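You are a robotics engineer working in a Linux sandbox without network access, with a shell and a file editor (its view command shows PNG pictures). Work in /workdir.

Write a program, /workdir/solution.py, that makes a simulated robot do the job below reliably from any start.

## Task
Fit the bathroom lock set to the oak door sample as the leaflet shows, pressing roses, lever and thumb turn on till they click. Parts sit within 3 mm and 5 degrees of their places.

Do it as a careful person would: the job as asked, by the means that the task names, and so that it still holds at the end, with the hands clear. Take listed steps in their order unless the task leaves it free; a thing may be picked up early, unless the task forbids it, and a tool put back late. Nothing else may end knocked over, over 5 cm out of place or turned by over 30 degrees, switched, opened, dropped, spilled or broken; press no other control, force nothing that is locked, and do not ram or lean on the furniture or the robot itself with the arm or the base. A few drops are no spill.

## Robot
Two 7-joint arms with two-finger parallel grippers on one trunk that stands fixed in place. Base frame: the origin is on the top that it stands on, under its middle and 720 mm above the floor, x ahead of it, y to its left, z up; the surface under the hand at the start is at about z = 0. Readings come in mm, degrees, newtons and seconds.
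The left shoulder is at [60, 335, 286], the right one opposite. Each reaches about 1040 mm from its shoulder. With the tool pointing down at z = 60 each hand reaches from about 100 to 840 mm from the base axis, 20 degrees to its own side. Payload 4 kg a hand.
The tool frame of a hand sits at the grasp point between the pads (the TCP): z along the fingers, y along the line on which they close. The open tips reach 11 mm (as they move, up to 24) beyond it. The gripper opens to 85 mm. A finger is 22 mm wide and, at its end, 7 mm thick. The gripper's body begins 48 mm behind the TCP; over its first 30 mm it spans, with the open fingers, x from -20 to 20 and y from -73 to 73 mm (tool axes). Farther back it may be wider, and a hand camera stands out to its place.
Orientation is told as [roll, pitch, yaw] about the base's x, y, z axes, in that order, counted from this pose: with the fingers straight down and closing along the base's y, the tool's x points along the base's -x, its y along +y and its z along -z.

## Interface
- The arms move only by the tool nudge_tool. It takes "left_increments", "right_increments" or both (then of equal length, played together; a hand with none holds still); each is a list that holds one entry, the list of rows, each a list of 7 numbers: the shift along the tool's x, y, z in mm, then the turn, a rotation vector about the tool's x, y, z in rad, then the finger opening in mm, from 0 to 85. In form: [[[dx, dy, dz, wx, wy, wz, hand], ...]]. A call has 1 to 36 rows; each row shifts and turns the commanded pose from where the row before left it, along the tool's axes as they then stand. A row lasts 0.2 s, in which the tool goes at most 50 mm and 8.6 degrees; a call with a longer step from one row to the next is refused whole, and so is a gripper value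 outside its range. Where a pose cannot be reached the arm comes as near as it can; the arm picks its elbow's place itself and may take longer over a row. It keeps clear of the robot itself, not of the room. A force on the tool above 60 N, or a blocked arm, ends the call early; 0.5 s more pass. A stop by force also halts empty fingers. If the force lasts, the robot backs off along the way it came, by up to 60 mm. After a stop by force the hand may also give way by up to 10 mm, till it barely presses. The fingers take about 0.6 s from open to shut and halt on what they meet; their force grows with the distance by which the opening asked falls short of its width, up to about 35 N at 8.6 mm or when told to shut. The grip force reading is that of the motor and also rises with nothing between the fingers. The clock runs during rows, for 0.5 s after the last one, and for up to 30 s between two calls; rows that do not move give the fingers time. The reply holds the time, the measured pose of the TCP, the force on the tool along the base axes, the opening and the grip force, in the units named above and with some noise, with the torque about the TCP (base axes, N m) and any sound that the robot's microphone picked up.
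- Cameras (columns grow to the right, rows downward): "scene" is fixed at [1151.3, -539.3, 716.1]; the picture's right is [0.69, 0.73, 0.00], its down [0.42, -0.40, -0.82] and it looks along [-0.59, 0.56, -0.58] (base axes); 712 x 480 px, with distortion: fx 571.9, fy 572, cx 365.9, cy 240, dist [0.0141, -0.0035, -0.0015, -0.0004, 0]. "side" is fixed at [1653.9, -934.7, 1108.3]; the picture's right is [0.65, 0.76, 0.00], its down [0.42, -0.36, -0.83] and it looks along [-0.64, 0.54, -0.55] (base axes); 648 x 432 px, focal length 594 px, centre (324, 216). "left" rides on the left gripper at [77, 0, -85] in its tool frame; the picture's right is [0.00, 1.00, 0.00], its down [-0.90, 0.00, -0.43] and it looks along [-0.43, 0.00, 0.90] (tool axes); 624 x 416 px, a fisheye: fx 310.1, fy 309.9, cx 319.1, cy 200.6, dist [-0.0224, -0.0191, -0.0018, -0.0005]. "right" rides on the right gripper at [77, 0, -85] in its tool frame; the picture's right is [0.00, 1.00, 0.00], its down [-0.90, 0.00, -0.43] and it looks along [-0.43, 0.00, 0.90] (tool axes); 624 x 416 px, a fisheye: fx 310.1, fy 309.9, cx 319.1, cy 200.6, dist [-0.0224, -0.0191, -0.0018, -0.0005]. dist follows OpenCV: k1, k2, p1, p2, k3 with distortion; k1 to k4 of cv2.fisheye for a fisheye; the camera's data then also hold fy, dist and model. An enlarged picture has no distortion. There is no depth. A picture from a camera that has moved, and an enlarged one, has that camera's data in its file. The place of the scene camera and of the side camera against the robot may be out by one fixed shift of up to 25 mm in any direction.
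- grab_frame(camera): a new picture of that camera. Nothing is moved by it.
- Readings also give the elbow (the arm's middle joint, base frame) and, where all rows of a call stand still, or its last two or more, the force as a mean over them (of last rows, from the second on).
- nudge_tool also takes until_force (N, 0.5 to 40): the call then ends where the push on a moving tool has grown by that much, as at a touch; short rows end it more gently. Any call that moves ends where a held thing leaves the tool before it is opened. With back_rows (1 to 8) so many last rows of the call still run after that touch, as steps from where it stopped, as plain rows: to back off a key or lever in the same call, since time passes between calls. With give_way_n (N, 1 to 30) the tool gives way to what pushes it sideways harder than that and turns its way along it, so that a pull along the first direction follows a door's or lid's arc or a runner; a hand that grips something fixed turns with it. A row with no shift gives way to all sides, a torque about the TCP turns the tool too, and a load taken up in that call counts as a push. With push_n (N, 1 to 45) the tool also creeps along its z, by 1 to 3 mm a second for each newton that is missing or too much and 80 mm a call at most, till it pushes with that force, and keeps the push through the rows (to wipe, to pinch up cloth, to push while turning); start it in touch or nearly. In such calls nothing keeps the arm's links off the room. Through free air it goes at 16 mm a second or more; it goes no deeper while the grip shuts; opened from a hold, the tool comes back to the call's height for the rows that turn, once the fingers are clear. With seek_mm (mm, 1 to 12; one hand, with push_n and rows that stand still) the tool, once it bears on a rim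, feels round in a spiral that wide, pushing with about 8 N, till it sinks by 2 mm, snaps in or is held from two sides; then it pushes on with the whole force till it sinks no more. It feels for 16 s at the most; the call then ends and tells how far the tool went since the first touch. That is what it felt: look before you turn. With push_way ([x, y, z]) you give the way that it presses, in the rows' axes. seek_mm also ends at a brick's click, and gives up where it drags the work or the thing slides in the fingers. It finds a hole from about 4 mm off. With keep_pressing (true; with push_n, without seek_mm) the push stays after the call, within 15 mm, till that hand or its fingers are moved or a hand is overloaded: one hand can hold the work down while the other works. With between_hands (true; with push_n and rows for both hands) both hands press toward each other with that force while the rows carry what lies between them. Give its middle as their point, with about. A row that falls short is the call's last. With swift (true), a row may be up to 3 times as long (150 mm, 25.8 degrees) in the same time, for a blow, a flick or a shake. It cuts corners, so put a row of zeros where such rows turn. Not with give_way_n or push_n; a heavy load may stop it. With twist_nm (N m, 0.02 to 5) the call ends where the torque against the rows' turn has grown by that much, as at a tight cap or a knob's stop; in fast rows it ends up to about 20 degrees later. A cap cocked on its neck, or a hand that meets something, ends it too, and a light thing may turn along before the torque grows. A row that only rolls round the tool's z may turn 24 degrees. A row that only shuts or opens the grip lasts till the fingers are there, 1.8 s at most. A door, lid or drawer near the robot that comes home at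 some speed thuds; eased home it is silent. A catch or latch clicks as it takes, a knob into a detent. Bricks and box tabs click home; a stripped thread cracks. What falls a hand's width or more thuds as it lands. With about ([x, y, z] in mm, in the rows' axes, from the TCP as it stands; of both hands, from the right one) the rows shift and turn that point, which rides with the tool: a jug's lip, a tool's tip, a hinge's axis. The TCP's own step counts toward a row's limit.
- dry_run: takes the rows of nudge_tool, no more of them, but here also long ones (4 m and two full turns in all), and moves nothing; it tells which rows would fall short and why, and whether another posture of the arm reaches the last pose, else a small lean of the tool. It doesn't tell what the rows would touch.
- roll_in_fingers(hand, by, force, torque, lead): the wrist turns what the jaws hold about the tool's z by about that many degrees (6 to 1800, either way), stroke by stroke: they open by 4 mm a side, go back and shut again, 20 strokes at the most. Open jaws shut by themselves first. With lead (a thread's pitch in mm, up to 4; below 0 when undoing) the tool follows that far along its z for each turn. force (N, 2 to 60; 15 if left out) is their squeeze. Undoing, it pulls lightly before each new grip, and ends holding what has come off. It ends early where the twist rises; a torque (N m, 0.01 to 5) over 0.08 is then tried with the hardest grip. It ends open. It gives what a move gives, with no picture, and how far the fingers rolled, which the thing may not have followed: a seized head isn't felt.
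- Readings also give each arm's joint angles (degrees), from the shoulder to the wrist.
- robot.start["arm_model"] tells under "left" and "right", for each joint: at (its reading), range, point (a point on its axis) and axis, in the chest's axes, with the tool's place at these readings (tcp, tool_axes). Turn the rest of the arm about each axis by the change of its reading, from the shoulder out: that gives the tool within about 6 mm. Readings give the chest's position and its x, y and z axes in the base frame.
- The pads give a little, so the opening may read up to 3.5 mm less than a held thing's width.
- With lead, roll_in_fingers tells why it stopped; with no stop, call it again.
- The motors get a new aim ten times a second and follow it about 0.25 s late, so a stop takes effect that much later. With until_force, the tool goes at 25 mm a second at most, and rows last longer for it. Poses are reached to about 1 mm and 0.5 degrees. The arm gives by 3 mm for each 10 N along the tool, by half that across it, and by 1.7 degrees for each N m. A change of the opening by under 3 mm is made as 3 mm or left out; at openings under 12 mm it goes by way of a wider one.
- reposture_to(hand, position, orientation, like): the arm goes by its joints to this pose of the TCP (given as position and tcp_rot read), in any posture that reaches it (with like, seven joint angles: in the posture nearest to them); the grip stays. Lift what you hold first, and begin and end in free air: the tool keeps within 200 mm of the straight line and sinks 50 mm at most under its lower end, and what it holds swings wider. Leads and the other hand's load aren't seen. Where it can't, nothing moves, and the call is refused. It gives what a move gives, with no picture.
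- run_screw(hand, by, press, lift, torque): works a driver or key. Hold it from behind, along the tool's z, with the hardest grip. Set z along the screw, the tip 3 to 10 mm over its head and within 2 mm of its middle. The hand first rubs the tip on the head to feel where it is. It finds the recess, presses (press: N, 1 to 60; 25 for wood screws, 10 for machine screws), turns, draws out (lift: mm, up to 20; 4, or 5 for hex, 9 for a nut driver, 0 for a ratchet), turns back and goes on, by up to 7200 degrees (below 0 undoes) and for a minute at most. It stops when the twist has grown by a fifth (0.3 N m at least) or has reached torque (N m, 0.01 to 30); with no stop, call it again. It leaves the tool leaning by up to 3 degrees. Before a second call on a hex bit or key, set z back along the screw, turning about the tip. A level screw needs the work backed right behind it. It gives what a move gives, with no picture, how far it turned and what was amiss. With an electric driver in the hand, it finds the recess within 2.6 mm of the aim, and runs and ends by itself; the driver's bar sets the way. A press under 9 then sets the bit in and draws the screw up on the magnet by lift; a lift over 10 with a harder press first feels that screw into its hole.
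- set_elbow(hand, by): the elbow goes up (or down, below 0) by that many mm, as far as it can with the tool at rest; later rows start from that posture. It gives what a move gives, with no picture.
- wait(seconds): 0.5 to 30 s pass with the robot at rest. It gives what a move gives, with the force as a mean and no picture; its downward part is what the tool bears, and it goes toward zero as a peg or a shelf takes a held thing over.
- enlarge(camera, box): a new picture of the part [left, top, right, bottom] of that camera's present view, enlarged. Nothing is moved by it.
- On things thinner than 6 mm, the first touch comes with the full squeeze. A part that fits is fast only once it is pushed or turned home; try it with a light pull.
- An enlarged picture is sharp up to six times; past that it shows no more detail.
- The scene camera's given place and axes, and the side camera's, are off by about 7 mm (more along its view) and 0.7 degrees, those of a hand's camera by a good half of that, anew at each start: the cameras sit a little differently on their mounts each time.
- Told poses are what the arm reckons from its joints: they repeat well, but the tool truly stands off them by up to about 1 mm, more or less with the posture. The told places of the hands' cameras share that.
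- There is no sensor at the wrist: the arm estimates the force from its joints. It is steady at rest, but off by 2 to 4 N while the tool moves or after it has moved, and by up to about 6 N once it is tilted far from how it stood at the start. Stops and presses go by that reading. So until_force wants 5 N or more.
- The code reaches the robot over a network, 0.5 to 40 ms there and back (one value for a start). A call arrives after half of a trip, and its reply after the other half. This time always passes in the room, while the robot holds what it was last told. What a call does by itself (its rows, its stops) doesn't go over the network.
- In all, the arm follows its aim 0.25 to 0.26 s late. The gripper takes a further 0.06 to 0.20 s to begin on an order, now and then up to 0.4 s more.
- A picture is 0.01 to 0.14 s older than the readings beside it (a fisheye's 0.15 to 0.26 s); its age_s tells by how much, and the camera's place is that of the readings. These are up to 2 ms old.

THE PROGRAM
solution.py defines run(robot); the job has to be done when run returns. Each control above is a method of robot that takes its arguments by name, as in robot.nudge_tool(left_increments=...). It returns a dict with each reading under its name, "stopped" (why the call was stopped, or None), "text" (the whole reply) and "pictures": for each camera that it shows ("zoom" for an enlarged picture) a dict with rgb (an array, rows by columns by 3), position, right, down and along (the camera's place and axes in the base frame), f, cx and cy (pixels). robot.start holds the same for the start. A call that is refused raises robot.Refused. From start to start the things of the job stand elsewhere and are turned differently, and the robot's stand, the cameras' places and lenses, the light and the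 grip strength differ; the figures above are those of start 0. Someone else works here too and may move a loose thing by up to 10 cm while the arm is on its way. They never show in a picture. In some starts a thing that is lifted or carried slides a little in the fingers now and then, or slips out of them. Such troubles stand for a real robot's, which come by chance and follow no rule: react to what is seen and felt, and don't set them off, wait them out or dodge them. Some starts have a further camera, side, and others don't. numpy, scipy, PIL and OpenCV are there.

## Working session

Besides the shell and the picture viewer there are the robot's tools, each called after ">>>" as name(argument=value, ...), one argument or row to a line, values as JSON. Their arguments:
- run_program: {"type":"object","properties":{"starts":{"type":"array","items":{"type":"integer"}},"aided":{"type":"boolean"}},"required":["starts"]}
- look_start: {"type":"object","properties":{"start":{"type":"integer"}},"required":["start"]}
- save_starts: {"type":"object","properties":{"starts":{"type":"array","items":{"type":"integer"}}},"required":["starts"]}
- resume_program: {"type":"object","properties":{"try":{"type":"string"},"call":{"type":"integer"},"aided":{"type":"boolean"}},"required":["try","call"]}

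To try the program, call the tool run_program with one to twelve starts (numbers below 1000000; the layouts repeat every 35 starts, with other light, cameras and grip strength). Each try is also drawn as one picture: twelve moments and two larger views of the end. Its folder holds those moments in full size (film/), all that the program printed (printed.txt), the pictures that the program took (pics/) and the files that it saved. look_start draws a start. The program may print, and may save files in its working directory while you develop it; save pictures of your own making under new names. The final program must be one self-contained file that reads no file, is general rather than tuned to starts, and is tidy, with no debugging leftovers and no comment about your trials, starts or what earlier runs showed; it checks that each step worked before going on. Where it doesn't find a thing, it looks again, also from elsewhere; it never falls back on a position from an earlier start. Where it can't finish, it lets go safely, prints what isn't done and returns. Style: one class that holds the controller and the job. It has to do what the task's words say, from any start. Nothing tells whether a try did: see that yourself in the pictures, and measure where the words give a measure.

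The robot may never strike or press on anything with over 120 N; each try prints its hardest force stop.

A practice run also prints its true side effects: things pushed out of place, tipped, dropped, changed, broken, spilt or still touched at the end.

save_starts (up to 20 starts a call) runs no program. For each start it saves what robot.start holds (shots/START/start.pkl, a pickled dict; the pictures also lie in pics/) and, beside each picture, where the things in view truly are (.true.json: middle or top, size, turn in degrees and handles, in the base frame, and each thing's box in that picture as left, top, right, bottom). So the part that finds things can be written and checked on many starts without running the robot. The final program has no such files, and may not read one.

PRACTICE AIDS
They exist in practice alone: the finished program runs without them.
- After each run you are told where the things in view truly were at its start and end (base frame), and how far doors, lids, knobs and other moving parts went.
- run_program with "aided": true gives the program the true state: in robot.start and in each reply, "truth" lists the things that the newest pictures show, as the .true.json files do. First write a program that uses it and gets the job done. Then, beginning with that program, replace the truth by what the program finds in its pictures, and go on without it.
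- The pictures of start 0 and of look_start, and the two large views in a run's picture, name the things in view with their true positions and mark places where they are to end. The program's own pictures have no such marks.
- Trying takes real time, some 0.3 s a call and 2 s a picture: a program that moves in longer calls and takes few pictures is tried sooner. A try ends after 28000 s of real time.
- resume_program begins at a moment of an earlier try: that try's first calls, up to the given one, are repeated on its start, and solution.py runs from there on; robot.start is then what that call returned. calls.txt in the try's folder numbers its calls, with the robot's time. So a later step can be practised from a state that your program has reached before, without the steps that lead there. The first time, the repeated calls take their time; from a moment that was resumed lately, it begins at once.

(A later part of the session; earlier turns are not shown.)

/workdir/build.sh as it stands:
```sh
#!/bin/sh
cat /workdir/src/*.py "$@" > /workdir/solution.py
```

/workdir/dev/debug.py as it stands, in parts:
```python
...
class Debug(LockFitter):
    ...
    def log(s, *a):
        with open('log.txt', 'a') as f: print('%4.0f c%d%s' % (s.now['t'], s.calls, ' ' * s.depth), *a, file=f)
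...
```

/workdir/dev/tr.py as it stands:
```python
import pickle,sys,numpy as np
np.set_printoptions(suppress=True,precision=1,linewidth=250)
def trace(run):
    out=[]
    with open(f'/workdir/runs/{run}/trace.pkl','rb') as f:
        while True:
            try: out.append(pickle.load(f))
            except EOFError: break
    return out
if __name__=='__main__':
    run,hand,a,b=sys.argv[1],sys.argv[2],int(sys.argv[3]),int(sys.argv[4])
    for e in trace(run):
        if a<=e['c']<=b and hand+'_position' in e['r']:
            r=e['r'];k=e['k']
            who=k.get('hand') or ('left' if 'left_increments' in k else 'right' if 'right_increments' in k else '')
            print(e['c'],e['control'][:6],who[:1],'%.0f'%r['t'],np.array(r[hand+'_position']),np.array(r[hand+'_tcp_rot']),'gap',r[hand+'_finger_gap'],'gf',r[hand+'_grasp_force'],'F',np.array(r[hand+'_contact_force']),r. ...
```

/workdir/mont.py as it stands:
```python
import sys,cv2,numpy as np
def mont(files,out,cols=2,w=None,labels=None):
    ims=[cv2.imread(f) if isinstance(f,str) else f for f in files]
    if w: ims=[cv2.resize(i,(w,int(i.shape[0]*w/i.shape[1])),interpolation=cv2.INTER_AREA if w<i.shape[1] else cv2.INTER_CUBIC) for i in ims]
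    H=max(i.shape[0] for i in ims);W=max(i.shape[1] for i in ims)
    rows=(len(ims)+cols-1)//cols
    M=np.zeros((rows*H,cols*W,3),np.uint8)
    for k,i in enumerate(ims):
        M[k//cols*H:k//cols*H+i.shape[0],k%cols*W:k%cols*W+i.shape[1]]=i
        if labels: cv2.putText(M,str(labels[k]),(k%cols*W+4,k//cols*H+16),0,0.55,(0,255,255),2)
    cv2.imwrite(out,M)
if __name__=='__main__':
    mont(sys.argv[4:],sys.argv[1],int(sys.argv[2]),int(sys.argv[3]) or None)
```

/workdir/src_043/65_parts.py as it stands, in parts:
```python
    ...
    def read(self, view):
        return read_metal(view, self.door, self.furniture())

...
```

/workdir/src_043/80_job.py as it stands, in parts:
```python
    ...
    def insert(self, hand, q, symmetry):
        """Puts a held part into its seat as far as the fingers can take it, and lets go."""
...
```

```bash
cd /workdir; grep -v 'feel\|slide_in\|REFUSED\|check_load' runs/043_start69/log.txt | cut -c1-190 | awk 'NR<=4 || /rose|survey/' | head -70; echo; grep -v 'feel\|slide_in\|REFUSED\|check_load' runs/043_start75/log.txt | cut -c1-190 | head -60
```

```text
  30 c17  calibrate right v1-4 0.62
  62 c32  calibrate left v5-8 0.59
  95 c55  survey  v10-16 thick s[-325.   65.   46.] thin sp[-325.    0.   42.] bolt[-198. -155.   11.] first r[ 67. -61.   9.] second [-26. -63.   9.] latch[-272.  146.   10.] lever[452. 106
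  95 c55 get_bearings  v0-16 door [480.6  49.3  -0.3] 0.0 scene True leaflet True
 463 c222  survey  v40-48 thin sp[-325.    0.   42.] first r[ 65. -60.   7.] second [-28. -62.   8.] thumb t[245. -50.  18.] thick s[-202.  131.    3.] lever[454. 107.  16.] ERR ? ? ? ? ? ?
 734 c360  survey  v67-75 first r[-27. -62.   8.] second [ 66. -61.   9.] thumb t[244. -50.  18.] thin sp[45. 86. 69.] lever[454. 108.  17.] ERR ? ? ? ? ?
 866 c427  locate first rose v85-86 sc0.95  
 866 c427  plan_pick first rose  right cost 0.2 lean 0 w52 open 70 fits True
 879 c434   grip right first rose  gap 51.5
 881 c435  pick first rose v87-87 m0.73
 925 c455   !! align right first rose it has shifted in the fingers
 966 c468     > LOST reposture_to thud the first rose has slipped out of the fingers
 966 c468  !! insert right the first rose has slipped out of the fingers
 997 c490  survey  v96-102 first r[ 65. -61.   8.] lever[455. 107.  16.] thumb t[245. -50.  17.] ERR ? ? ?
1019 c496  locate first rose v103-104 sc0.97  
1019 c496  plan_pick first rose  right cost 0.2 lean 0 w52 open 70 fits True
1031 c503   grip right first rose  gap 50.9
1033 c504  pick first rose v105-105 m0.73
1080 c525   align right first rose v108-111 
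1092 c533 fit_part first rose v85-111 
1168 c573  survey  v112-124 lever[445. 106.  15.] thumb t[244. -48.  16.] ERR ? ?
1178 c579   in_seat second rose  shown 0.02
1178 c579  examine second rose v125-126 False
1241 c613  survey  v127-137 lever[453. 107.  16.] thumb t[246. -49.  21.] ERR ? ?
1248 c619   in_seat second rose  shown 0.03
1248 c619  examine second rose v138-139 False
1323 c659  survey  v140-152 thumb t[244. -50.  17.] lever[453. 106.  17.] ERR ? ?
1332 c665   in_seat second rose  shown 0.02
1332 c665  examine second rose v153-154 False
1390 c693  survey  v155-163 second [-69. -19.  32.] thumb t[245. -51.  16.] lever[454. 107.  14.] ERR ? ? ?
1398 c699  !! locate second rose it is no longer where it was
1454 c727  survey  v166-174 second [-45.  47.  76.] thumb t[245. -49.  16.] lever[455. 107.  13.] ERR ? ? ?
1465 c733  locate second rose v175-176 sc0.78  
1465 c733  plan_pick second rose  None
1465 c733  !! drag second rose the fingers cannot get at the second rose
1489 c740  locate second rose v177-178 sc0.80  
1489 c740  plan_pick second rose  None
1489 c740  !! drag second rose the fingers cannot get at the second rose
1513 c747  locate second rose v179-180 sc0.79  
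1513 c747  plan_pick second rose  None
1513 c747  !! drag second rose the fingers cannot get at the second rose
1536 c754  locate second rose v181-182 sc0.82  
1536 c754  plan_pick second rose  None
1536 c754  !! drag second rose the fingers cannot get at the second rose
1560 c761  locate second rose v183-184 sc0.82  
1560 c761  plan_pick second rose  None
1560 c761  !! drag second rose the fingers cannot get at the second rose
1584 c768  locate second rose v185-186 sc0.81  
1584 c768  plan_pick second rose  None
1584 c768  !! drag second rose the fingers cannot get at the second rose
1608 c775  locate second rose v187-188 sc0.81  
1608 c775  plan_pick second rose  None
1608 c775  !! drag second rose the fingers cannot get at the second rose
1631 c782  locate second rose v189-190 sc0.81  
1631 c782  plan_pick second rose  None
1631 c782  !! drag second rose the fingers cannot get at the second rose
1647 c783 !! fit_part second rose The second rose could not be fitted.

  35 c20  calibrate right v1-4 0.49
  66 c36  calibrate left v5-8 0.54
  94 c59  survey  v10-16 thick s[-325.   65.   46.] thin sp[-325.    0.   42.] bolt[-273.  123.   13.] first r[392.  17.  10.] second [  47. -148.    8.] latch[-150.  155.   11.] lever[-36. 
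  94 c59 get_bearings  v0-16 door [250.8 120.3  -0.3] -90.1 scene True leaflet True
 127 c65   locate lever v17-18 sc0.60  
 127 c65   plan_pick lever  None
 127 c65   !! drag lever the fingers cannot get at the lever
 127 c65  !! clear_away lever the fingers cannot get at the lever
 150 c72   locate lever v19-20 sc0.61  
 150 c72   plan_pick lever  right cost 8.2 lean 45 w21 open 39 fits False
 177 c81    grip right lever  gap 20.9
 179 c82   pick lever v21-21 m0.54
 197 c89   put_down right  
 197 c89  clear_away lever v19-21 
 212 c97  locate latch v22-23 sc0.77  
 212 c97  plan_pick latch  right cost 0.6 lean 4 w20 open 38 fits True
 230 c106   grip right latch  gap 20.0
 232 c107  pick latch v24-24 m0.34
 262 c121   align right latch v25-28 
 268 c124  insert right v25-28 
 286 c133  push latch  left 0.5
 286 c133 fit_part latch v17-28 
 298 c141  locate bolt v29-30 sc0.84  
 298 c141  plan_pick bolt  left cost 1.3 lean 9 w20 open 38 fits True
 317 c148   grip left bolt  gap 20.0
 319 c149     > LOST nudge_tool None the bolt has slipped out of the fingers
 319 c149  !! pick bolt the bolt has slipped out of the fingers
 330 c156  !! locate bolt it is no longer where it was
 405 c185  survey  v34-42 thick s[-325.   65.   46.] thin sp[-325.    0.   42.] bolt[-333.  125.   19.] first r[  48. -148.    8.] second [393.  17.  11.] thumb t[116. 155.   8.] lever[ -87.
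 418 c192  locate bolt v43-44 sc0.89  
 418 c192  plan_pick bolt  left cost 1.8 lean 11 w16 open 34 fits False
 433 c199   grip left bolt  gap 15.9
 435 c200  pick bolt v45-45 m0.63
 439 c202     > LOST reposture_to thud the bolt has slipped out of the fingers
 439 c202  !! hand_over left the bolt has slipped out of the fingers
 442 c203    > reposture_to thud, thud, thud | None
 531 c242  survey  v46-56 thick s[-325.   65.   46.] thin sp[-325.    0.   42.] first r[393.  17.  10.] second [  49. -147.   10.] thumb t[118. 156.   9.] lever[ -87. -370.   21.] ERR ? ? ? 
 546 c248   in_seat bolt  shown 0.34
 546 c248  examine bolt v57-58 False
 598 c276  survey  v59-67 thick s[-325.   65.   46.] thin sp[-325.    0.   42.] first r[  48. -149.    7.] second [393.  17.  14.] lever[ -88. -365.   12.] thumb t[116. 157.   6.] ERR ? ? ? 
 607 c282   in_seat bolt  shown 0.34
 607 c282  examine bolt v68-69 False
 684 c323  survey  v70-82 thick s[-325.   65.   46.] thin sp[-325.    0.   42.] first r[393.  17.  10.] second [  48. -149.    7.] lever[ -87. -365.    9.] thumb t[117. 156.   9.] ERR ? ? ? 
 704 c330   in_seat bolt  shown 0.32
 704 c330  examine bolt v83-84 False
 810 c378  survey  v85-99 thick s[-325.   65.   46.] thin sp[-325.    0.   42.] first r[  48. -148.    8.] second [392.  18.   9.] lever[ -89. -370.   15.] thumb t[117. 155.   9.] ERR ? ? ? 
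 825 c384   in_seat bolt  shown 0.47
 825 c384  examine bolt v100-101 False
 886 c418  survey  v102-112 thick s[-325.   65.   46.] thin sp[-325.    0.   42.] first r[  47. -148.   15.] second [393.  17.  11.] lever[ -83. -369.   21.] thumb t[117. 156.   6.] ERR ? ? 
 900 c424   in_seat bolt  shown 0.47
 900 c424  examine bolt v113-114 False
 998 c466  survey  v115-127 thick s[-325.   65.   46.] thin sp[-325.    0.   42.] first r[393.  17.  10.] second [  48. -148.    8.] lever[ -93. -357.   21.] thumb t[ -89. -358.   14.] ERR ?
1015 c472   in_seat bolt  shown 0.46
1015 c472  examine bolt v128-129 False
1114 c520  survey  v130-144 thick s[-325.   65.   46.] thin sp[-325.    0.   42.] first r[  48. -149.    7.] second [393.  17.  11.] lever[ -72. -315.   29.] thumb t[117. 155.   8.] ERR ? ? 
1128 c526   in_seat bolt  shown 0.48
1128 c526  examine bolt v145-146 False
1241 c583  survey  v147-163 thick s[-325.   65.   46.] thin sp[-325.    0.   42.] first r[  47. -148.    8.] second [393.  17.  10.] thumb t[116. 156.  12.] lever[ -81. -357.   19.] bolt[ -5
1260 c589  !! locate bolt it is no longer where it was
1386 c645  survey  v166-182 thick s[-325.   65.   46.] thin sp[-325.    0.   42.] first r[  48. -148.    8.] second [393.  17.  10.] thumb t[117. 155.  10.] lever[ -89. -372.   13.] ERR ? ? 
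```

View /workdir/runs/043_start69/film.png

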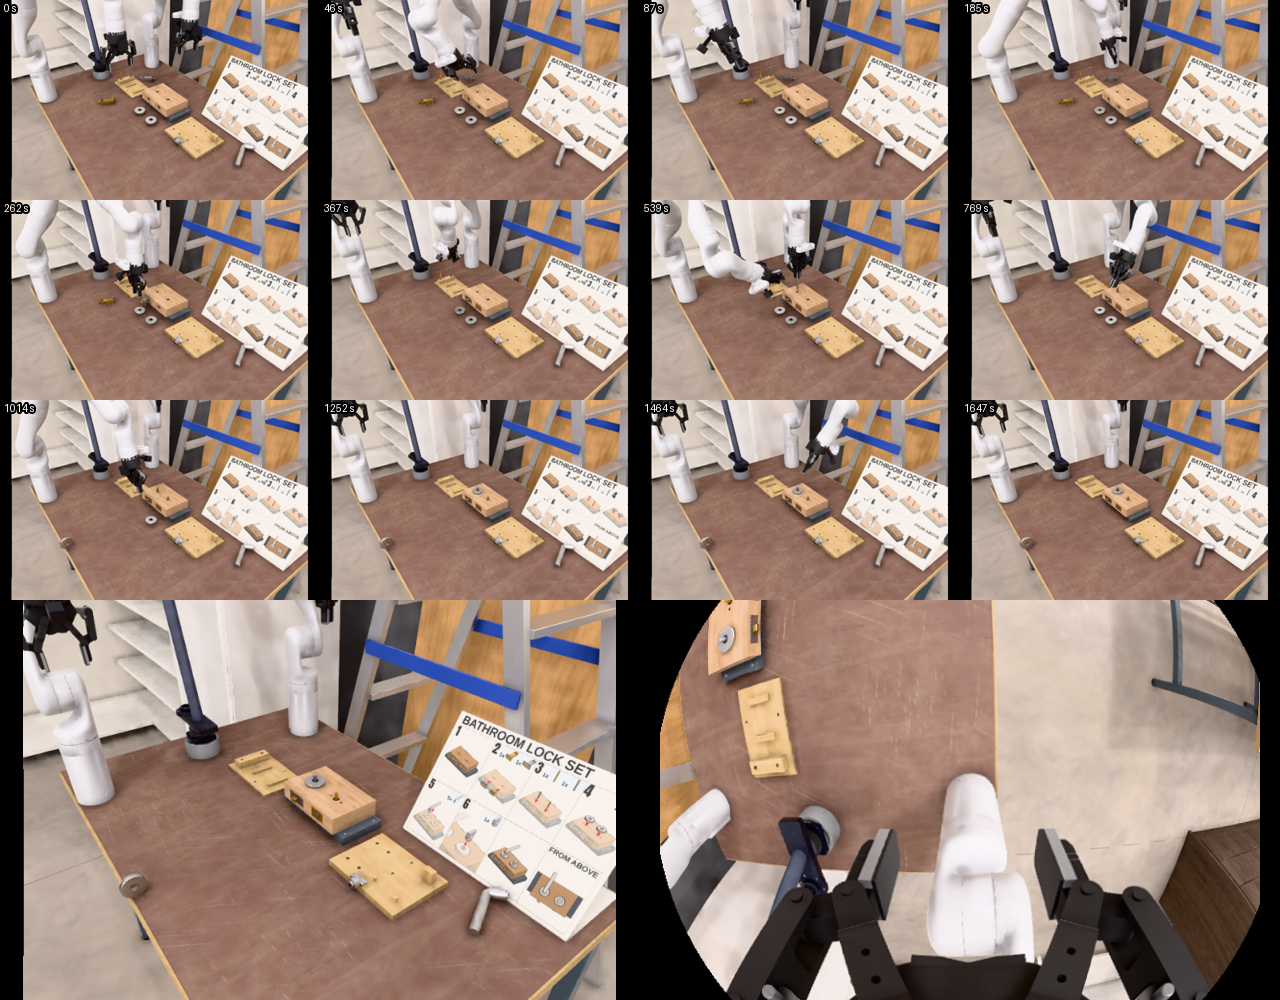

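View /workdir/runs/043_start75/film.png

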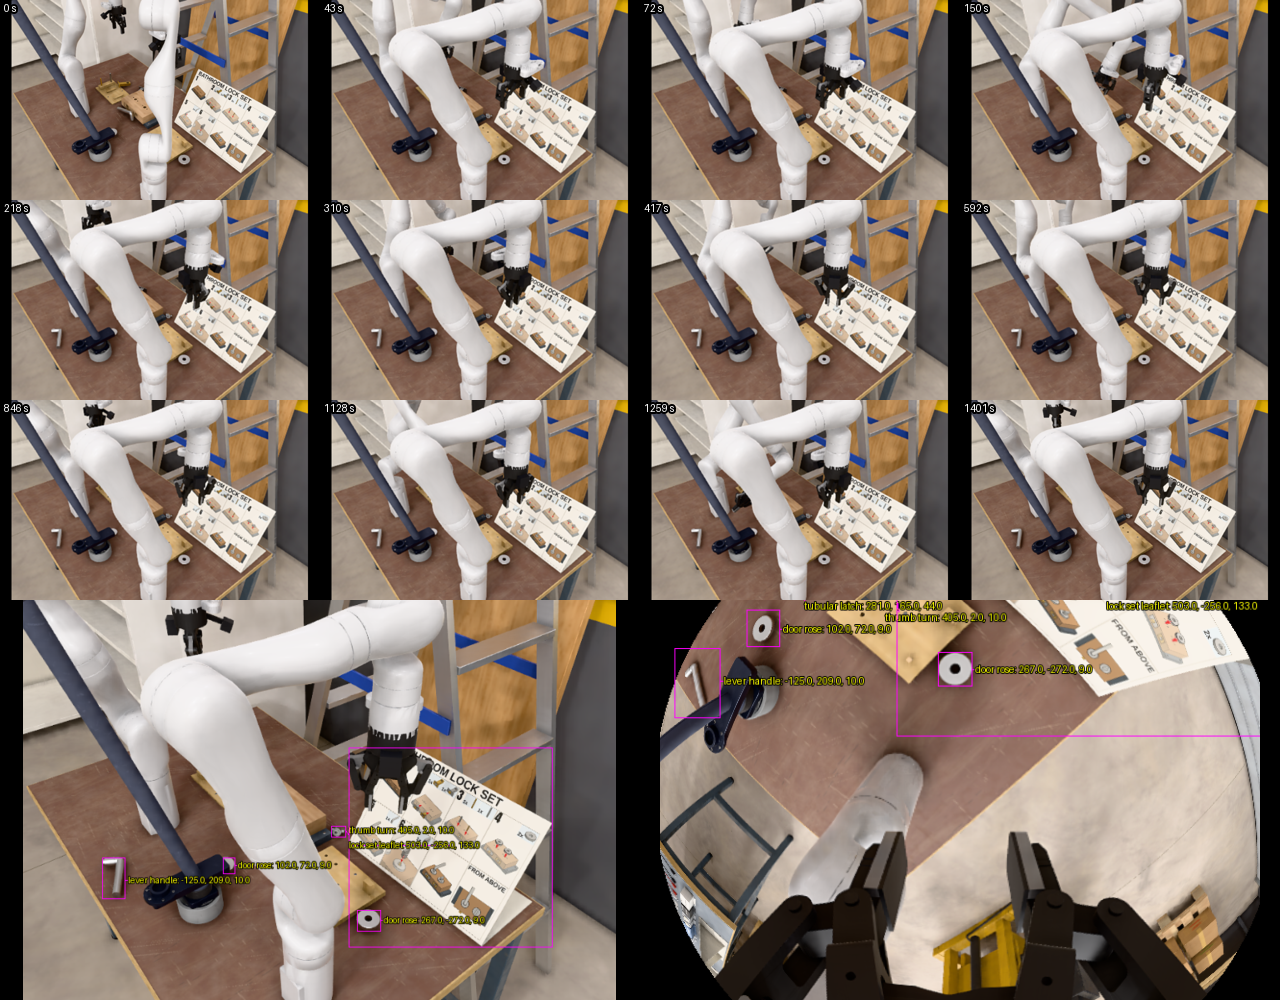

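```bash
cd /workdir && python3 dev/tr.py 043_start75 left 146 150 | cut -c1-170; python3 dev/tr.py 043_start75 left 197 204 | cut -c1-170; echo; python3 dev/tr.py 043_start69 right 450 469 | cut -c1-170; echo; grep -v 'feel\|slide_in\|REFUSED\|check_load' runs/043_start64/log.txt | cut -c1-150 | grep -i 'lever' | grep -v survey | head -50
```

```text
146 nudge_ l 314 [363.5 396.1  67.1] [  0.2   8.9 -17.2] gap 37.7 gf 0.0 F [ 0.7 -1.6  1.8]  
147 nudge_ l 316 [359.3 397.   34.6] [  0.6   8.7 -17.2] gap 37.7 gf 0.0 F [-0.6 -0.5  0.5]  
148 nudge_ l 317 [359.2 396.9  34.6] [  0.6   8.7 -17.2] gap 20.0 gf 42.7 F [-0.7 -0.4  0.5]  
150 repost l 322 [228.9 328.8 405. ] [  0.    0.2 -90.3] gap 0.0 gf 34.6 F [ 1.  -1.3  1.2]  
197 nudge_ l 429 [413.3 460.   61. ] [  -0.2  -11.6 -169.8] gap 33.9 gf 0.2 F [-0.5  0.3  0.3]  
198 nudge_ l 432 [406.2 459.   27.5] [  -0.3  -11.5 -169.8] gap 33.9 gf 0.0 F [-0.5 -0.2  1.7]  
199 nudge_ l 433 [406.1 459.2  27.4] [  -0.3  -11.6 -169.8] gap 15.9 gf 43.0 F [-0.2 -0.1  1.8]  
200 nudge_ l 435 [406.  458.8 128. ] [  -0.3  -11.5 -169.8] gap 15.9 gf 42.4 F [ 0.1 -0.9 -2. ]  
201 nudge_ r 436 [406.  458.8 127.8] [  -0.3  -11.5 -169.8] gap 15.9 gf 42.7 F [-0.1 -0.9 -1.9]  
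203 repost l 442 [227.9 328.7 404.9] [  0.1   0.2 143.8] gap 0.0 gf 34.7 F [ 0.7 -2.   0.8] thud, thud, thud 
204 repost l 444 [198.  433.  346.1] [  -0.5   -5.1 -174.1] gap 0.0 gf 34.3 F [ 1.3 -1.3  0.1]  

451 nudge_ r 923 [433.9 106.4 125.5] [   0.     0.2 -124.5] gap 51.2 gf 34.7 F [-1.5  0.2  1. ]  
452 wait  924 [434.1 106.3 125.8] [   0.     0.2 -124.5] gap 51.2 gf 35.0 F [-1.6  0.2  0.8]  
454 wait  925 [434.1 106.3 125.7] [   0.     0.2 -124.5] gap 51.2 gf 35.6 F [-1.6  0.2  0.9]  
456 nudge_ r 930 [434.1 106.3 125.7] [   0.     0.2 -124.5] gap 51.2 gf 35.5 F [-1.6  0.1  0.8]  
457 nudge_ r 932 [434.4 106.5 180.7] [   0.     0.2 -124.5] gap 51.2 gf 35.3 F [-0.2 -0.3 -0.3]  
458 repost l 934 [434.3 106.7 180.6] [   0.     0.2 -124.5] gap 51.2 gf 35.5 F [-0.2 -0.3 -0.1]  
459 repost l 935 [434.2 106.6 180.5] [   0.     0.2 -124.5] gap 51.2 gf 34.8 F [-0.2 -0.3 -0.1]  
460 repost l 938 [434.2 106.6 180.5] [   0.     0.2 -124.5] gap 51.2 gf 34.9 F [-0.2 -0.3 -0.2]  
461 repost r 944 [ 458.9 -181.2  221. ] [ -3.   17.8 -84.3] gap 51.2 gf 35.7 F [-1.2  0.8  0.1]  
462 repost l 949 [ 459.  -181.1  220.9] [ -3.   17.8 -84.3] gap 51.2 gf 35.4 F [-1.3  0.7  0.3]  
463 wait  950 [ 459.  -181.   220.9] [ -3.   17.8 -84.3] gap 51.2 gf 34.8 F [-1.3  0.7  0.3]  
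465 wait  951 [ 459.  -181.   220.9] [ -3.   17.8 -84.3] gap 51.2 gf 35.4 F [-1.2  0.7  0.2]  
467 repost l 962 [ 459. -181.  221.] [ -3.   17.8 -84.3] gap 50.9 gf 35.2 F [-1.2  0.7  0.2]  
469 repost r 969 [ 228.2 -329.1  404. ] [  -0.2    0.  -158.5] gap 0.0 gf 24.2 F [0.6 1.5 0.6]  

 992 c483  locate lever v91-92 sc0.74  
 992 c483  plan_pick lever  left cost 1.5 lean 12 w19 open 37 fits False
1008 c490   grip left lever  gap 18.2
1009 c491     > LOST nudge_tool None the lever has slipped out of the fingers
1009 c491  !! pick lever the lever has slipped out of the fingers
1023 c498  locate lever v94-95 sc0.74  
1023 c498  plan_pick lever  left cost 1.9 lean 12 w19 open 37 fits False
1042 c505   grip left lever  gap 18.2
1044 c506     > LOST nudge_tool None the lever has slipped out of the fingers
1044 c506  !! pick lever the lever has slipped out of the fingers
1058 c515  locate lever v97-98 sc0.79  
1058 c515  plan_pick lever  left cost 2.2 lean 8 w19 open 37 fits False
1076 c523   grip left lever  gap 18.2
1078 c524  pick lever v99-99 m0.58
1083 c526     > LOST reposture_to thud the lever has slipped out of the fingers
1083 c526  !! hand_over left the lever has slipped out of the fingers
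1133 c555  locate lever v107-108 sc0.69  
1133 c555  plan_pick lever  right cost 5.3 lean 30 w21 open 39 fits False
1144 c562   grip right lever  gap 20.8
1146 c563  pick lever v109-109 m0.42
1151 c565     > LOST reposture_to thud the lever has slipped out of the fingers
1151 c565  !! hand_over right the lever has slipped out of the fingers
1202 c594  locate lever v117-118 sc0.62  
1202 c594  plan_pick lever  right cost 7.8 lean 54 w21 open 39 fits False
1219 c601   grip right lever  gap 20.8
1220 c602  pick lever v119-119 m0.42
1245 c615  locate lever v120-121 sc0.76  
1245 c615  plan_pick lever  right cost 1.2 lean 4 w19 open 37 fits False
1259 c622   grip right lever  gap 18.9
1261 c623  pick lever v122-122 m0.52
1264 c625     > LOST reposture_to None the lever has slipped out of the fingers
1264 c625  !! hand_over right the lever has slipped out of the fingers
1308 c653  locate lever v130-131 sc0.61  
1308 c653  plan_pick lever  left cost 0.7 lean 10 w19 open 37 fits False
1324 c661   grip left lever  gap 18.9
1327 c662  pick lever v132-132 m0.45
1348 c673   grip right lever  gap 18.9
1380 c690   align right lever v135-138 
1388 c697 fit_part lever v91-138 
```

```bash
cd /workdir && cat > dev/t47.py <<'EOF'
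import glob,re,sys
sys.path.insert(0,'/workdir/dev')
from tr import trace
import numpy as np
tot={}
for d in sorted(glob.glob('/workdir/runs/03[78]_*')+glob.glob('/workdir/runs/043_*')):
    L=open(d+'/log.txt').read().split('\n');run=d.split('/')[-1];T={e['c']:e for e in trace(run)}
    g=None;plan='';out=[];n=0;gfs=[]
    for l in L:
        m=re.match(r'\s*(\d+) c(\d+)\s+(.*)',l)
        if not m: continue
        t,c,s=int(m[1]),int(m[2]),m[3]
        if s.startswith('plan_pick'): plan=re.sub(r'.*cost','c',s)
        if s.startswith('grip'):
            g=(t,c,s.split()[1],' '.join(s.split()[2:-2]),plan);plan='handover';n+=1
            gfs.append(T[c]['r'][g[2]+'_grasp_force'] if c in T else 0)
        if 'LOST' in s:
            p=[T[k]['r'][g[2]+'_position'] for k in range(c-3,c) if k in T and g[2]+'_position' in T[k]['r']][-1]
            out.append('    %-13s dt %3d %s from z %.0f | %s'%(g[3],t-g[0],s.split()[2][:6],p[2],g[4]))
    print(run,'grips',n,'gf %.0f'%np.median(gfs));print('\n'.join(out)) if out else 0
EOF
python3 dev/t47.py
```

```text
037_start35 grips 10 gf 62
037_start37 grips 10 gf 58
037_start39 grips 10 gf 59
037_start41 grips 10 gf 50
037_start42 grips 10 gf 48
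037_start43 grips 12 gf 40
    latch         dt   2 nudge_ from z 29 | c 1.1 lean 4 w20 open 38 fits True
    first rose    dt   2 nudge_ from z 32 | c 0.2 lean 0 w52 open 70 fits True
037_start45 grips 10 gf 45
037_start46 grips 12 gf 45
    first rose    dt   2 nudge_ from z 32 | c 0.4 lean 0 w52 open 70 fits True
037_start53 grips 18 gf 52
    bolt          dt   4 repost from z 135 | c 1.5 lean 13 w20 open 38 fits True
    thick spindle dt   4 repost from z 196 | c 0.5 lean 0 w8 open 26 fits True
    second rose   dt   2 nudge_ from z 30 | c 0.5 lean 21 w52 open 70 fits True
    second rose   dt  50 nudge_ from z 128 | c 0.7 lean 20 w52 open 70 fits True
    thumb turn    dt  14 repost from z 358 | c 0.5 lean 3 w36 open 54 fits False
    thumb turn    dt   6 repost from z 127 | c 1.6 lean 15 w36 open 54 fits False
037_start56 grips 12 gf 43
    second rose   dt   2 nudge_ from z 34 | c 0.5 lean 18 w52 open 70 fits True
037_start58 grips 13 gf 65
    second rose   dt   8 repost from z 126 | c 2.7 lean 36 w52 open 70 fits False
    lever         dt  11 repost from z 237 | c 7.5 lean 46 w21 open 39 fits False
037_start60 grips 11 gf 46
038_start36 grips 10 gf 65
038_start38 grips 14 gf 48
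    first rose    dt  25 repost from z 300 | c 0.2 lean 0 w52 open 70 fits True
    first rose    dt  59 repost from z 195 | c 0.3 lean 0 w52 open 70 fits True
    second rose   dt   1 nudge_ from z 30 | c 1.1 lean 0 w52 open 70 fits True
038_start40 grips 10 gf 50
038_start44 grips 10 gf 44
038_start47 grips 9 gf 48
    thumb turn    dt   2 nudge_ from z 127 | c 2.7 lean 28 w36 open 54 fits False
038_start48 grips 10 gf 57
038_start49 grips 10 gf 46
038_start50 grips 12 gf 38
    thumb turn    dt   2 nudge_ from z 26 | c 0.8 lean 4 w36 open 54 fits False
038_start51 grips 11 gf 55
038_start52 grips 16 gf 37
    bolt          dt   1 nudge_ from z 30 | c 1.3 lean 13 w20 open 38 fits True
    bolt          dt   2 nudge_ from z 31 | c 3.6 lean 16 w20 open 38 fits True
    bolt          dt   8 repost from z 128 | c 1.6 lean 4 w16 open 34 fits False
    bolt          dt   2 nudge_ from z 29 | c 0.9 lean 4 w20 open 38 fits True
    thin spindle  dt   2 nudge_ from z 89 | c 0.3 lean 1 w6 open 24 fits True
038_start54 grips 12 gf 44
    lever         dt  10 repost from z 212 | handover
038_start55 grips 12 gf 59
    thumb turn    dt   5 repost from z 126 | c 2.7 lean 27 w36 open 54 fits False
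043_start57 grips 13 gf 49
    second rose   dt   2 nudge_ from z 32 | c 0.2 lean 0 w52 open 70 fits True
    thumb turn    dt   2 nudge_ from z 49 | c 2.9 lean 11 w23 open 41 fits False
043_start59 grips 12 gf 63
043_start61 grips 12 gf 44
    thumb turn    dt   1 nudge_ from z 36 | c 4.0 lean 19 w23 open 41 fits False
043_start62 grips 12 gf 29
    bolt          dt   1 nudge_ from z 30 | c 0.4 lean 4 w20 open 38 fits True
    thumb turn    dt   1 nudge_ from z 28 | c 1.7 lean 13 w36 open 54 fits False
043_start63 grips 14 gf 45
    second rose   dt 108 repost from z 299 | c 1.1 lean 17 w52 open 70 fits True
    lever         dt   2 nudge_ from z 29 | c 1.0 lean 9 w19 open 37 fits False
    lever         dt   3 repost from z 130 | c 1.0 lean 7 w19 open 37 fits False
043_start64 grips 19 gf 55
    first rose    dt   7 repost from z 114 | c 3.6 lean 47 w52 open 70 fits False
    first rose    dt  28 repost from z 299 | c 0.2 lean 0 w52 open 70 fits True
    lever         dt   1 nudge_ from z 45 | c 1.5 lean 12 w19 open 37 fits False
    lever         dt   2 nudge_ from z 44 | c 1.9 lean 12 w19 open 37 fits False
    lever         dt   7 repost from z 143 | c 2.2 lean 8 w19 open 37 fits False
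    lever         dt   7 repost from z 130 | c 5.3 lean 30 w21 open 39 fits False
    lever         dt   5 repost from z 130 | c 1.2 lean 4 w19 open 37 fits False
043_start65 grips 11 gf 47
043_start66 grips 11 gf 38
    thumb turn    dt   8 repost from z 176 | c 2.1 lean 17 w36 open 54 fits False
043_start67 grips 10 gf 57
043_start68 grips 10 gf 48
043_start69 grips 14 gf 37
    latch         dt   2 nudge_ from z 29 | c 0.9 lean 4 w20 open 38 fits True
    latch         dt   2 nudge_ from z 30 | c 1.3 lean 14 w20 open 38 fits True
    thick spindle dt   3 repost from z 196 | c 0.5 lean 0 w8 open 26 fits True
    thin spindle  dt   1 nudge_ from z 87 | c 0.5 lean 0 w6 open 24 fits True
    thin spindle  dt   1 nudge_ from z 88 | c 0.4 lean 1 w6 open 24 fits True
    thin spindle  dt   8 repost from z 188 | c 0.5 lean 0 w6 open 24 fits True
    first rose    dt  87 repost from z 221 | c 0.2 lean 0 w52 open 70 fits True
043_start75 grips 4 gf 43
    bolt          dt   2 nudge_ from z 35 | c 1.3 lean 9 w20 open 38 fits True
    bolt          dt   6 repost from z 128 | c 1.8 lean 11 w16 open 34 fits False
```

```bash
cd /workdir && export OMP_NUM_THREADS=1 OPENBLAS_NUM_THREADS=1 && ./build.sh && sed -n 1,60p dev/debug.py && cat > dev/t48.py <<'EOF'
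exec(open('/workdir/dev/dv.py').read())
sys.path.insert(0,'/workdir/dev')
from tr import trace
T=trace(sys.argv[1]);c=int(sys.argv[2])
for e in T:
    if c-2<=e['c']<=c+1: print(e['c'],e['control'],{k:np.round(v,0) if k!='hand' and 'incr' not in k else '' for k,v in e['k'].items()},e['r'].get('t'),e['r'].get('left_position'),e['r'].get('left_joint angles'),e['r'].get('stopped'),e['r'].get('heard'))
EOF
python3 dev/t48.py 043_start75 202; grep -n "^20[0-4]\b" runs/043_start75/calls.txt | cut -c1-300
```

```text
import pickle, time, traceback, os
np.set_printoptions(suppress=True, precision=1, linewidth=250)
KIND = {'tubular latch': 'latch', 'tubular bolt': 'bolt', 'door rose': 'rose', 'lever handle': 'lever', 'thumb turn': 'thumb turn', 'thick spindle': 'thick spindle', 'thin spindle': 'thin spindle'}
def slim(v):
    return dict(rgb=cv2.imencode('.jpg', v.rgb, [cv2.IMWRITE_JPEG_QUALITY, 97, cv2.IMWRITE_JPEG_SAMPLING_FACTOR, cv2.IMWRITE_JPEG_SAMPLING_FACTOR_444])[1], **{k: x for k, x in vars(v).items() if k not in ('rgb', 'blurs', 'screens', 'metal')}, screens=[tuple(s) for s in v.screens])
class Debug(LockFitter):
    calls, depth, shots = 0, 0, 0
    def log(s, *a):
        with open('log.txt', 'a') as f: print('%4.0f c%d%s' % (s.now['t'], s.calls, ' ' * s.depth), *a, file=f)
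    def call(s, control, **k):
        try: r = LockFitter.call(s, control, **k)
        except Refusal as e: s.log('REFUSED', e, *([k['hand'], s.joints(k['hand']), np.array(k['like']), s.joints(OTHER[k['hand']])] if 'like' in k else [])); raise
        except Setback as e: s.calls += 1; s.log('  > LOST', control, str(s.now.get('heard')), e); raise
        s.calls += 1
        with open('trace.pkl', 'ab') as f: pickle.dump(dict(c=s.calls, control=control, k=k, r={a: b for a, b in r.items() if a not in ('pictures', 'truth', 'text')}), f)
        if r.get('truth') and control == 'enlarge': s.truth = r['truth']
        if r.get('heard') or (r.get('stopped') and 'as much as was asked' not in r['stopped']):
            s.log('  >', control, r.get('heard') or '', '|', str(r.get('stopped')).split(';')[0][-70:])
        return r
    def photo(s, c, p, r):
        v = LockFitter.photo(s, c, p, r)
        v.truth, v.number = getattr(s, 'truth', []), s.shots
        os.makedirs('views', exist_ok=True)
        pickle.dump(dict(view=slim(v), door=s.door, leaflet=s.leaflet, parts=dict(s.parts), fitted=list(s.fitted), tools={h: s.tool(h) for h in HANDS}, loads={h: l and dict(vars(l)) for h, l in s.loads.items()}, point=p, stack=[f.name for f in traceback.extract_stack() if f.name in TRACED]), open('views/%03d.pkl' % s.shots, 'wb'))
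        s.shots += 1
        return v
    def err(s, name, m):
        sh = shape_of(name); c = moved(m, sh.middle)
        ts = [t for t in getattr(s, 'truth', []) if t['name'] in KIND and SHAPES[KIND[t['name']]] is sh and 'centre' in t]
        if not ts: return ''
        t = min(ts, key=lambda t: norm(c - t['centre']))
        return 'err %s tilt %.0f/%.0f yaw %.0f' % (c - t['centre'], np.degrees(np.arccos(np.clip(m[2, 2], -1, 1))), t.get('tilt', 0), (heading_of(m) - t['yaw'] + 90) % 180 - 90)
    def save(s):
        pickle.dump({k: v for k, v in vars(s).items() if k not in ('robot', 'now', 'cameras')} | {'cameras': {n: slim(v) for n, v in s.cameras.items()}}, open('state%d.pkl' % s.calls, 'wb'))
    def after(s, n, a, r, before):
        if n == 'check_load':
            l = s.loads[a[0]]; sup = [support(shape_of(l.name), [v], s.load_pose(a[0]), s.fixed_solids()) for v in a[1]]
            return 'sup %s change %s gap %.1f %s' % (' '.join('%.0f/%d' % (x.sum(), len(x)) for x in sup), untwist(inv(pose(l.pose[:3, 3])) @ l.pose @ inv(before) @ pose(l.pose[:3, 3])), s.gap(a[0]), s.err(l.name, s.load_pose(a[0])))
        if n in ('locate', 'examine') and a[0] in s.parts: return '%s %s %s' % ('sc%.2f' % LAST['score'] if n == 'locate' else '', np.array(s.offset(a[0])) if r else '', s.err(a[0], s.parts[a[0]]))
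        if n == 'in_seat': return 'shown %.2f' % r[1]
        if n == 'pick': return 'm%.2f' % LAST['match']
        if n == 'survey': return ' '.join('%s%s' % (k[:7], moved(inv(s.door) @ m, shape_of(k).middle).round()) for k, m in s.parts.items() if k not in s.fitted) + ' ERR ' + ' '.join('%.0f' % norm(np.array(e.split('[')[1].split(']')[0].split(), float)) if (e := s.err(k, m)) else '?' for k, m in s.parts.items() if k not in s.fitted)
        if n == 'plan_pick': return r and '%s cost %.1f lean %.0f w%d open %d fits %s' % (r.hand, r.cost, np.degrees(np.arccos(-r.tool[2, 2])), r.grasp.width, r.opening, r.grasp.fits)
        if n == 'spindle_top': return moved(inv(s.door @ SEATS[a[0]]), r)
        if n == 'find_lugs': return s.err(s.loads[a[0]].name, s.load_pose(a[0]))
        if n in ('feel', 'seek'): return '%s %s F %s' % ('%.0fN' % a[2] if n == 'feel' else '', 'short %s' % ((inv(s.door) @ a[1])[:3, 3] - (inv(s.door) @ s.tool(a[0]))[:3, 3]) if n == 'feel' else 'went %s' % ((inv(s.door) @ s.tool(a[0]))[:3, 3] - (inv(s.door) @ before)[:3, 3]), np.array(s.now[a[0] + '_contact_force']))
        if n == 'grip': return 'gap %.1f' % s.gap(a[0])
        if n == 'push': return 'left %.1f' % s.last_short
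        if n == 'get_bearings': return 'door %s %.1f scene %s leaflet %s' % (s.door[:3, 3], heading_of(s.door), s.scene_agrees, s.leaflet is not None)
        return '%.2f' % r if isinstance(r, (float, np.floating)) else r if isinstance(r, bool) else ''
    def short_of(s, *a):
        s.last_short = LockFitter.short_of(s, *a); return s.last_short
LAST = dict(match=0, score=0)
real_fit_pose, real_settle = fit_pose, settle
def fit_pose(*a, **k):
    r = real_fit_pose(*a, **k); LAST['match'] = r[1]; return r
def settle(*a, **k):
    r = real_settle(*a, **k); LAST['score'] = max(LAST['score'], r[0]); return r
200 nudge_tool {'left_increments': ''} 434.6 [406.0, 458.8, 128.0] [-25.0, 29.8, -8.6, 105.1, 7.0, 56.9, 2.5] None None
201 nudge_tool {'right_increments': ''} 435.6 [406.0, 458.8, 127.8] [-24.9, 29.9, -8.6, 105.1, 7.1, 56.9, 2.5] None None
203 reposture_to {'hand': '', 'position': array([229., 329., 405.]), 'like': array([  0., -20.,   0., 104.,   0.,  96.,  36.]), 'orientation': array([  0.,  -0., 144.])} 442.4 [227.9, 328.7, 404.9] [-0.3, -20.2, 0.0, 104.0, -0.2, 96.0, 36.5] None thud, thud, thud
200:200 434.6 s nudge_tool
201:201 435.6 s nudge_tool
202:202 439.0 s reposture_to
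203:203 442.4 s reposture_to
204:204 444.4 s reposture_to
```

```bash
cd /workdir && cat dev/resume.py && cp dev/snippet.py dev/snippet_47.py && cat > dev/snippet.py <<'EOF'
print({k:v for k,v in robot.start.items() if k.startswith('left') or k in ('t','heard','stopped')})
EOF
./build.sh dev/debug.py dev/resume.py
```

```text
def restore(robot, path):
    d = pickle.load(open(path, 'rb')); s = Debug.__new__(Debug); s.__dict__.update(d); s.robot, s.now = robot, robot.start
    def unslim(d):
        v = SimpleNamespace(**d); v.rgb = cv2.imdecode(d['rgb'], 1); v.blurs = {}; return v
    s.cameras = {n: unslim(v) for n, v in d['cameras'].items()}; s.depth = 0
    for k, v in dict(globals().get('NEW_FIELDS', {})).items(): s.__dict__.setdefault(k, v)
    return s
def carry_on(s):
    s.get_bearings = lambda: None
    done = list(s.fitted); real = s.fit_part
    s.fit_part = lambda n: None if n in done else real(n)
    s.save = lambda: None
    s.work()
def run(robot):
    try: exec(open('/workdir/dev/snippet.py').read(), dict(globals(), robot=robot))
    except Exception: print(traceback.format_exc()[-1500:])
```

>>> resume_program(
  try="043_start75",
  call=202,
  aided=true,
)

```text
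start 75: the program ran to its end; ended at 439 s after 0 calls; force stops 0; side effects: ds bolt on the floor; picture: runs/044_start75/film.png
truly, at the start (base frame, mm): tubular latch middle [404.0, 269.0, 11.0], turned 110.0 degrees; thick spindle middle [315.0, 445.0, 46.0], turned -90.0 degrees; tubular bolt middle [372.0, 391.0, 13.0], turned -107.0 degrees; thin spindle middle [250.0, 445.0, 42.0], turned -90.0 degrees; door rose middle [267.0, -272.0, 9.0], turned 56.0 degrees; door rose middle [102.0, 72.0, 9.0], turned 45.0 degrees; lever handle middle [233.0, 155.0, 12.0], turned 5.0 degrees; thumb turn middle [405.0, 2.0, 10.0], turned 35.0 degrees; lock set leaflet middle [503.0, -256.0, 133.0], turned -88.0 degrees
truly, at the end (base frame, mm): tubular latch middle [281.0, 165.0, 44.0], turned -90.0 degrees; thick spindle middle [315.0, 445.0, 46.0], turned -90.0 degrees; tubular bolt middle [628.0, 206.0, 9.0], turned -68.0 degrees; thin spindle middle [250.0, 445.0, 42.0], turned -90.0 degrees; door rose middle [267.0, -272.0, 9.0], turned 56.0 degrees; door rose middle [102.0, 72.0, 9.0], turned 45.0 degrees; lever handle middle [-125.0, 209.0, 10.0], turned -27.0 degrees; thumb turn middle [405.0, 2.0, 10.0], turned 35.0 degrees; lock set leaflet middle [503.0, -256.0, 133.0], turned -88.0 degrees
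{'stopped': 'stopped (left hand): the held thing left the tool; the commanded pose is now the measured one', 't': 439.0, 'left_position': [433.5, 219.5, 161.3], 'left_tcp_rot': [0.1, 7.1, 121.4], 'left_contact_force': [0.0, -1.2, 2.4], 'left_torque': [0.23, 0.11, 0.06], 'left_finger_gap': 0.0, 'left_grasp_force': 35.3, 'left_joint angles': [-10.3, 21.5, -29.2, 114.1, 8.1, 41.9, 36.1], 'left_elbow': [208.0, 363.1, 678.0], 'heard': 'thud'}
```

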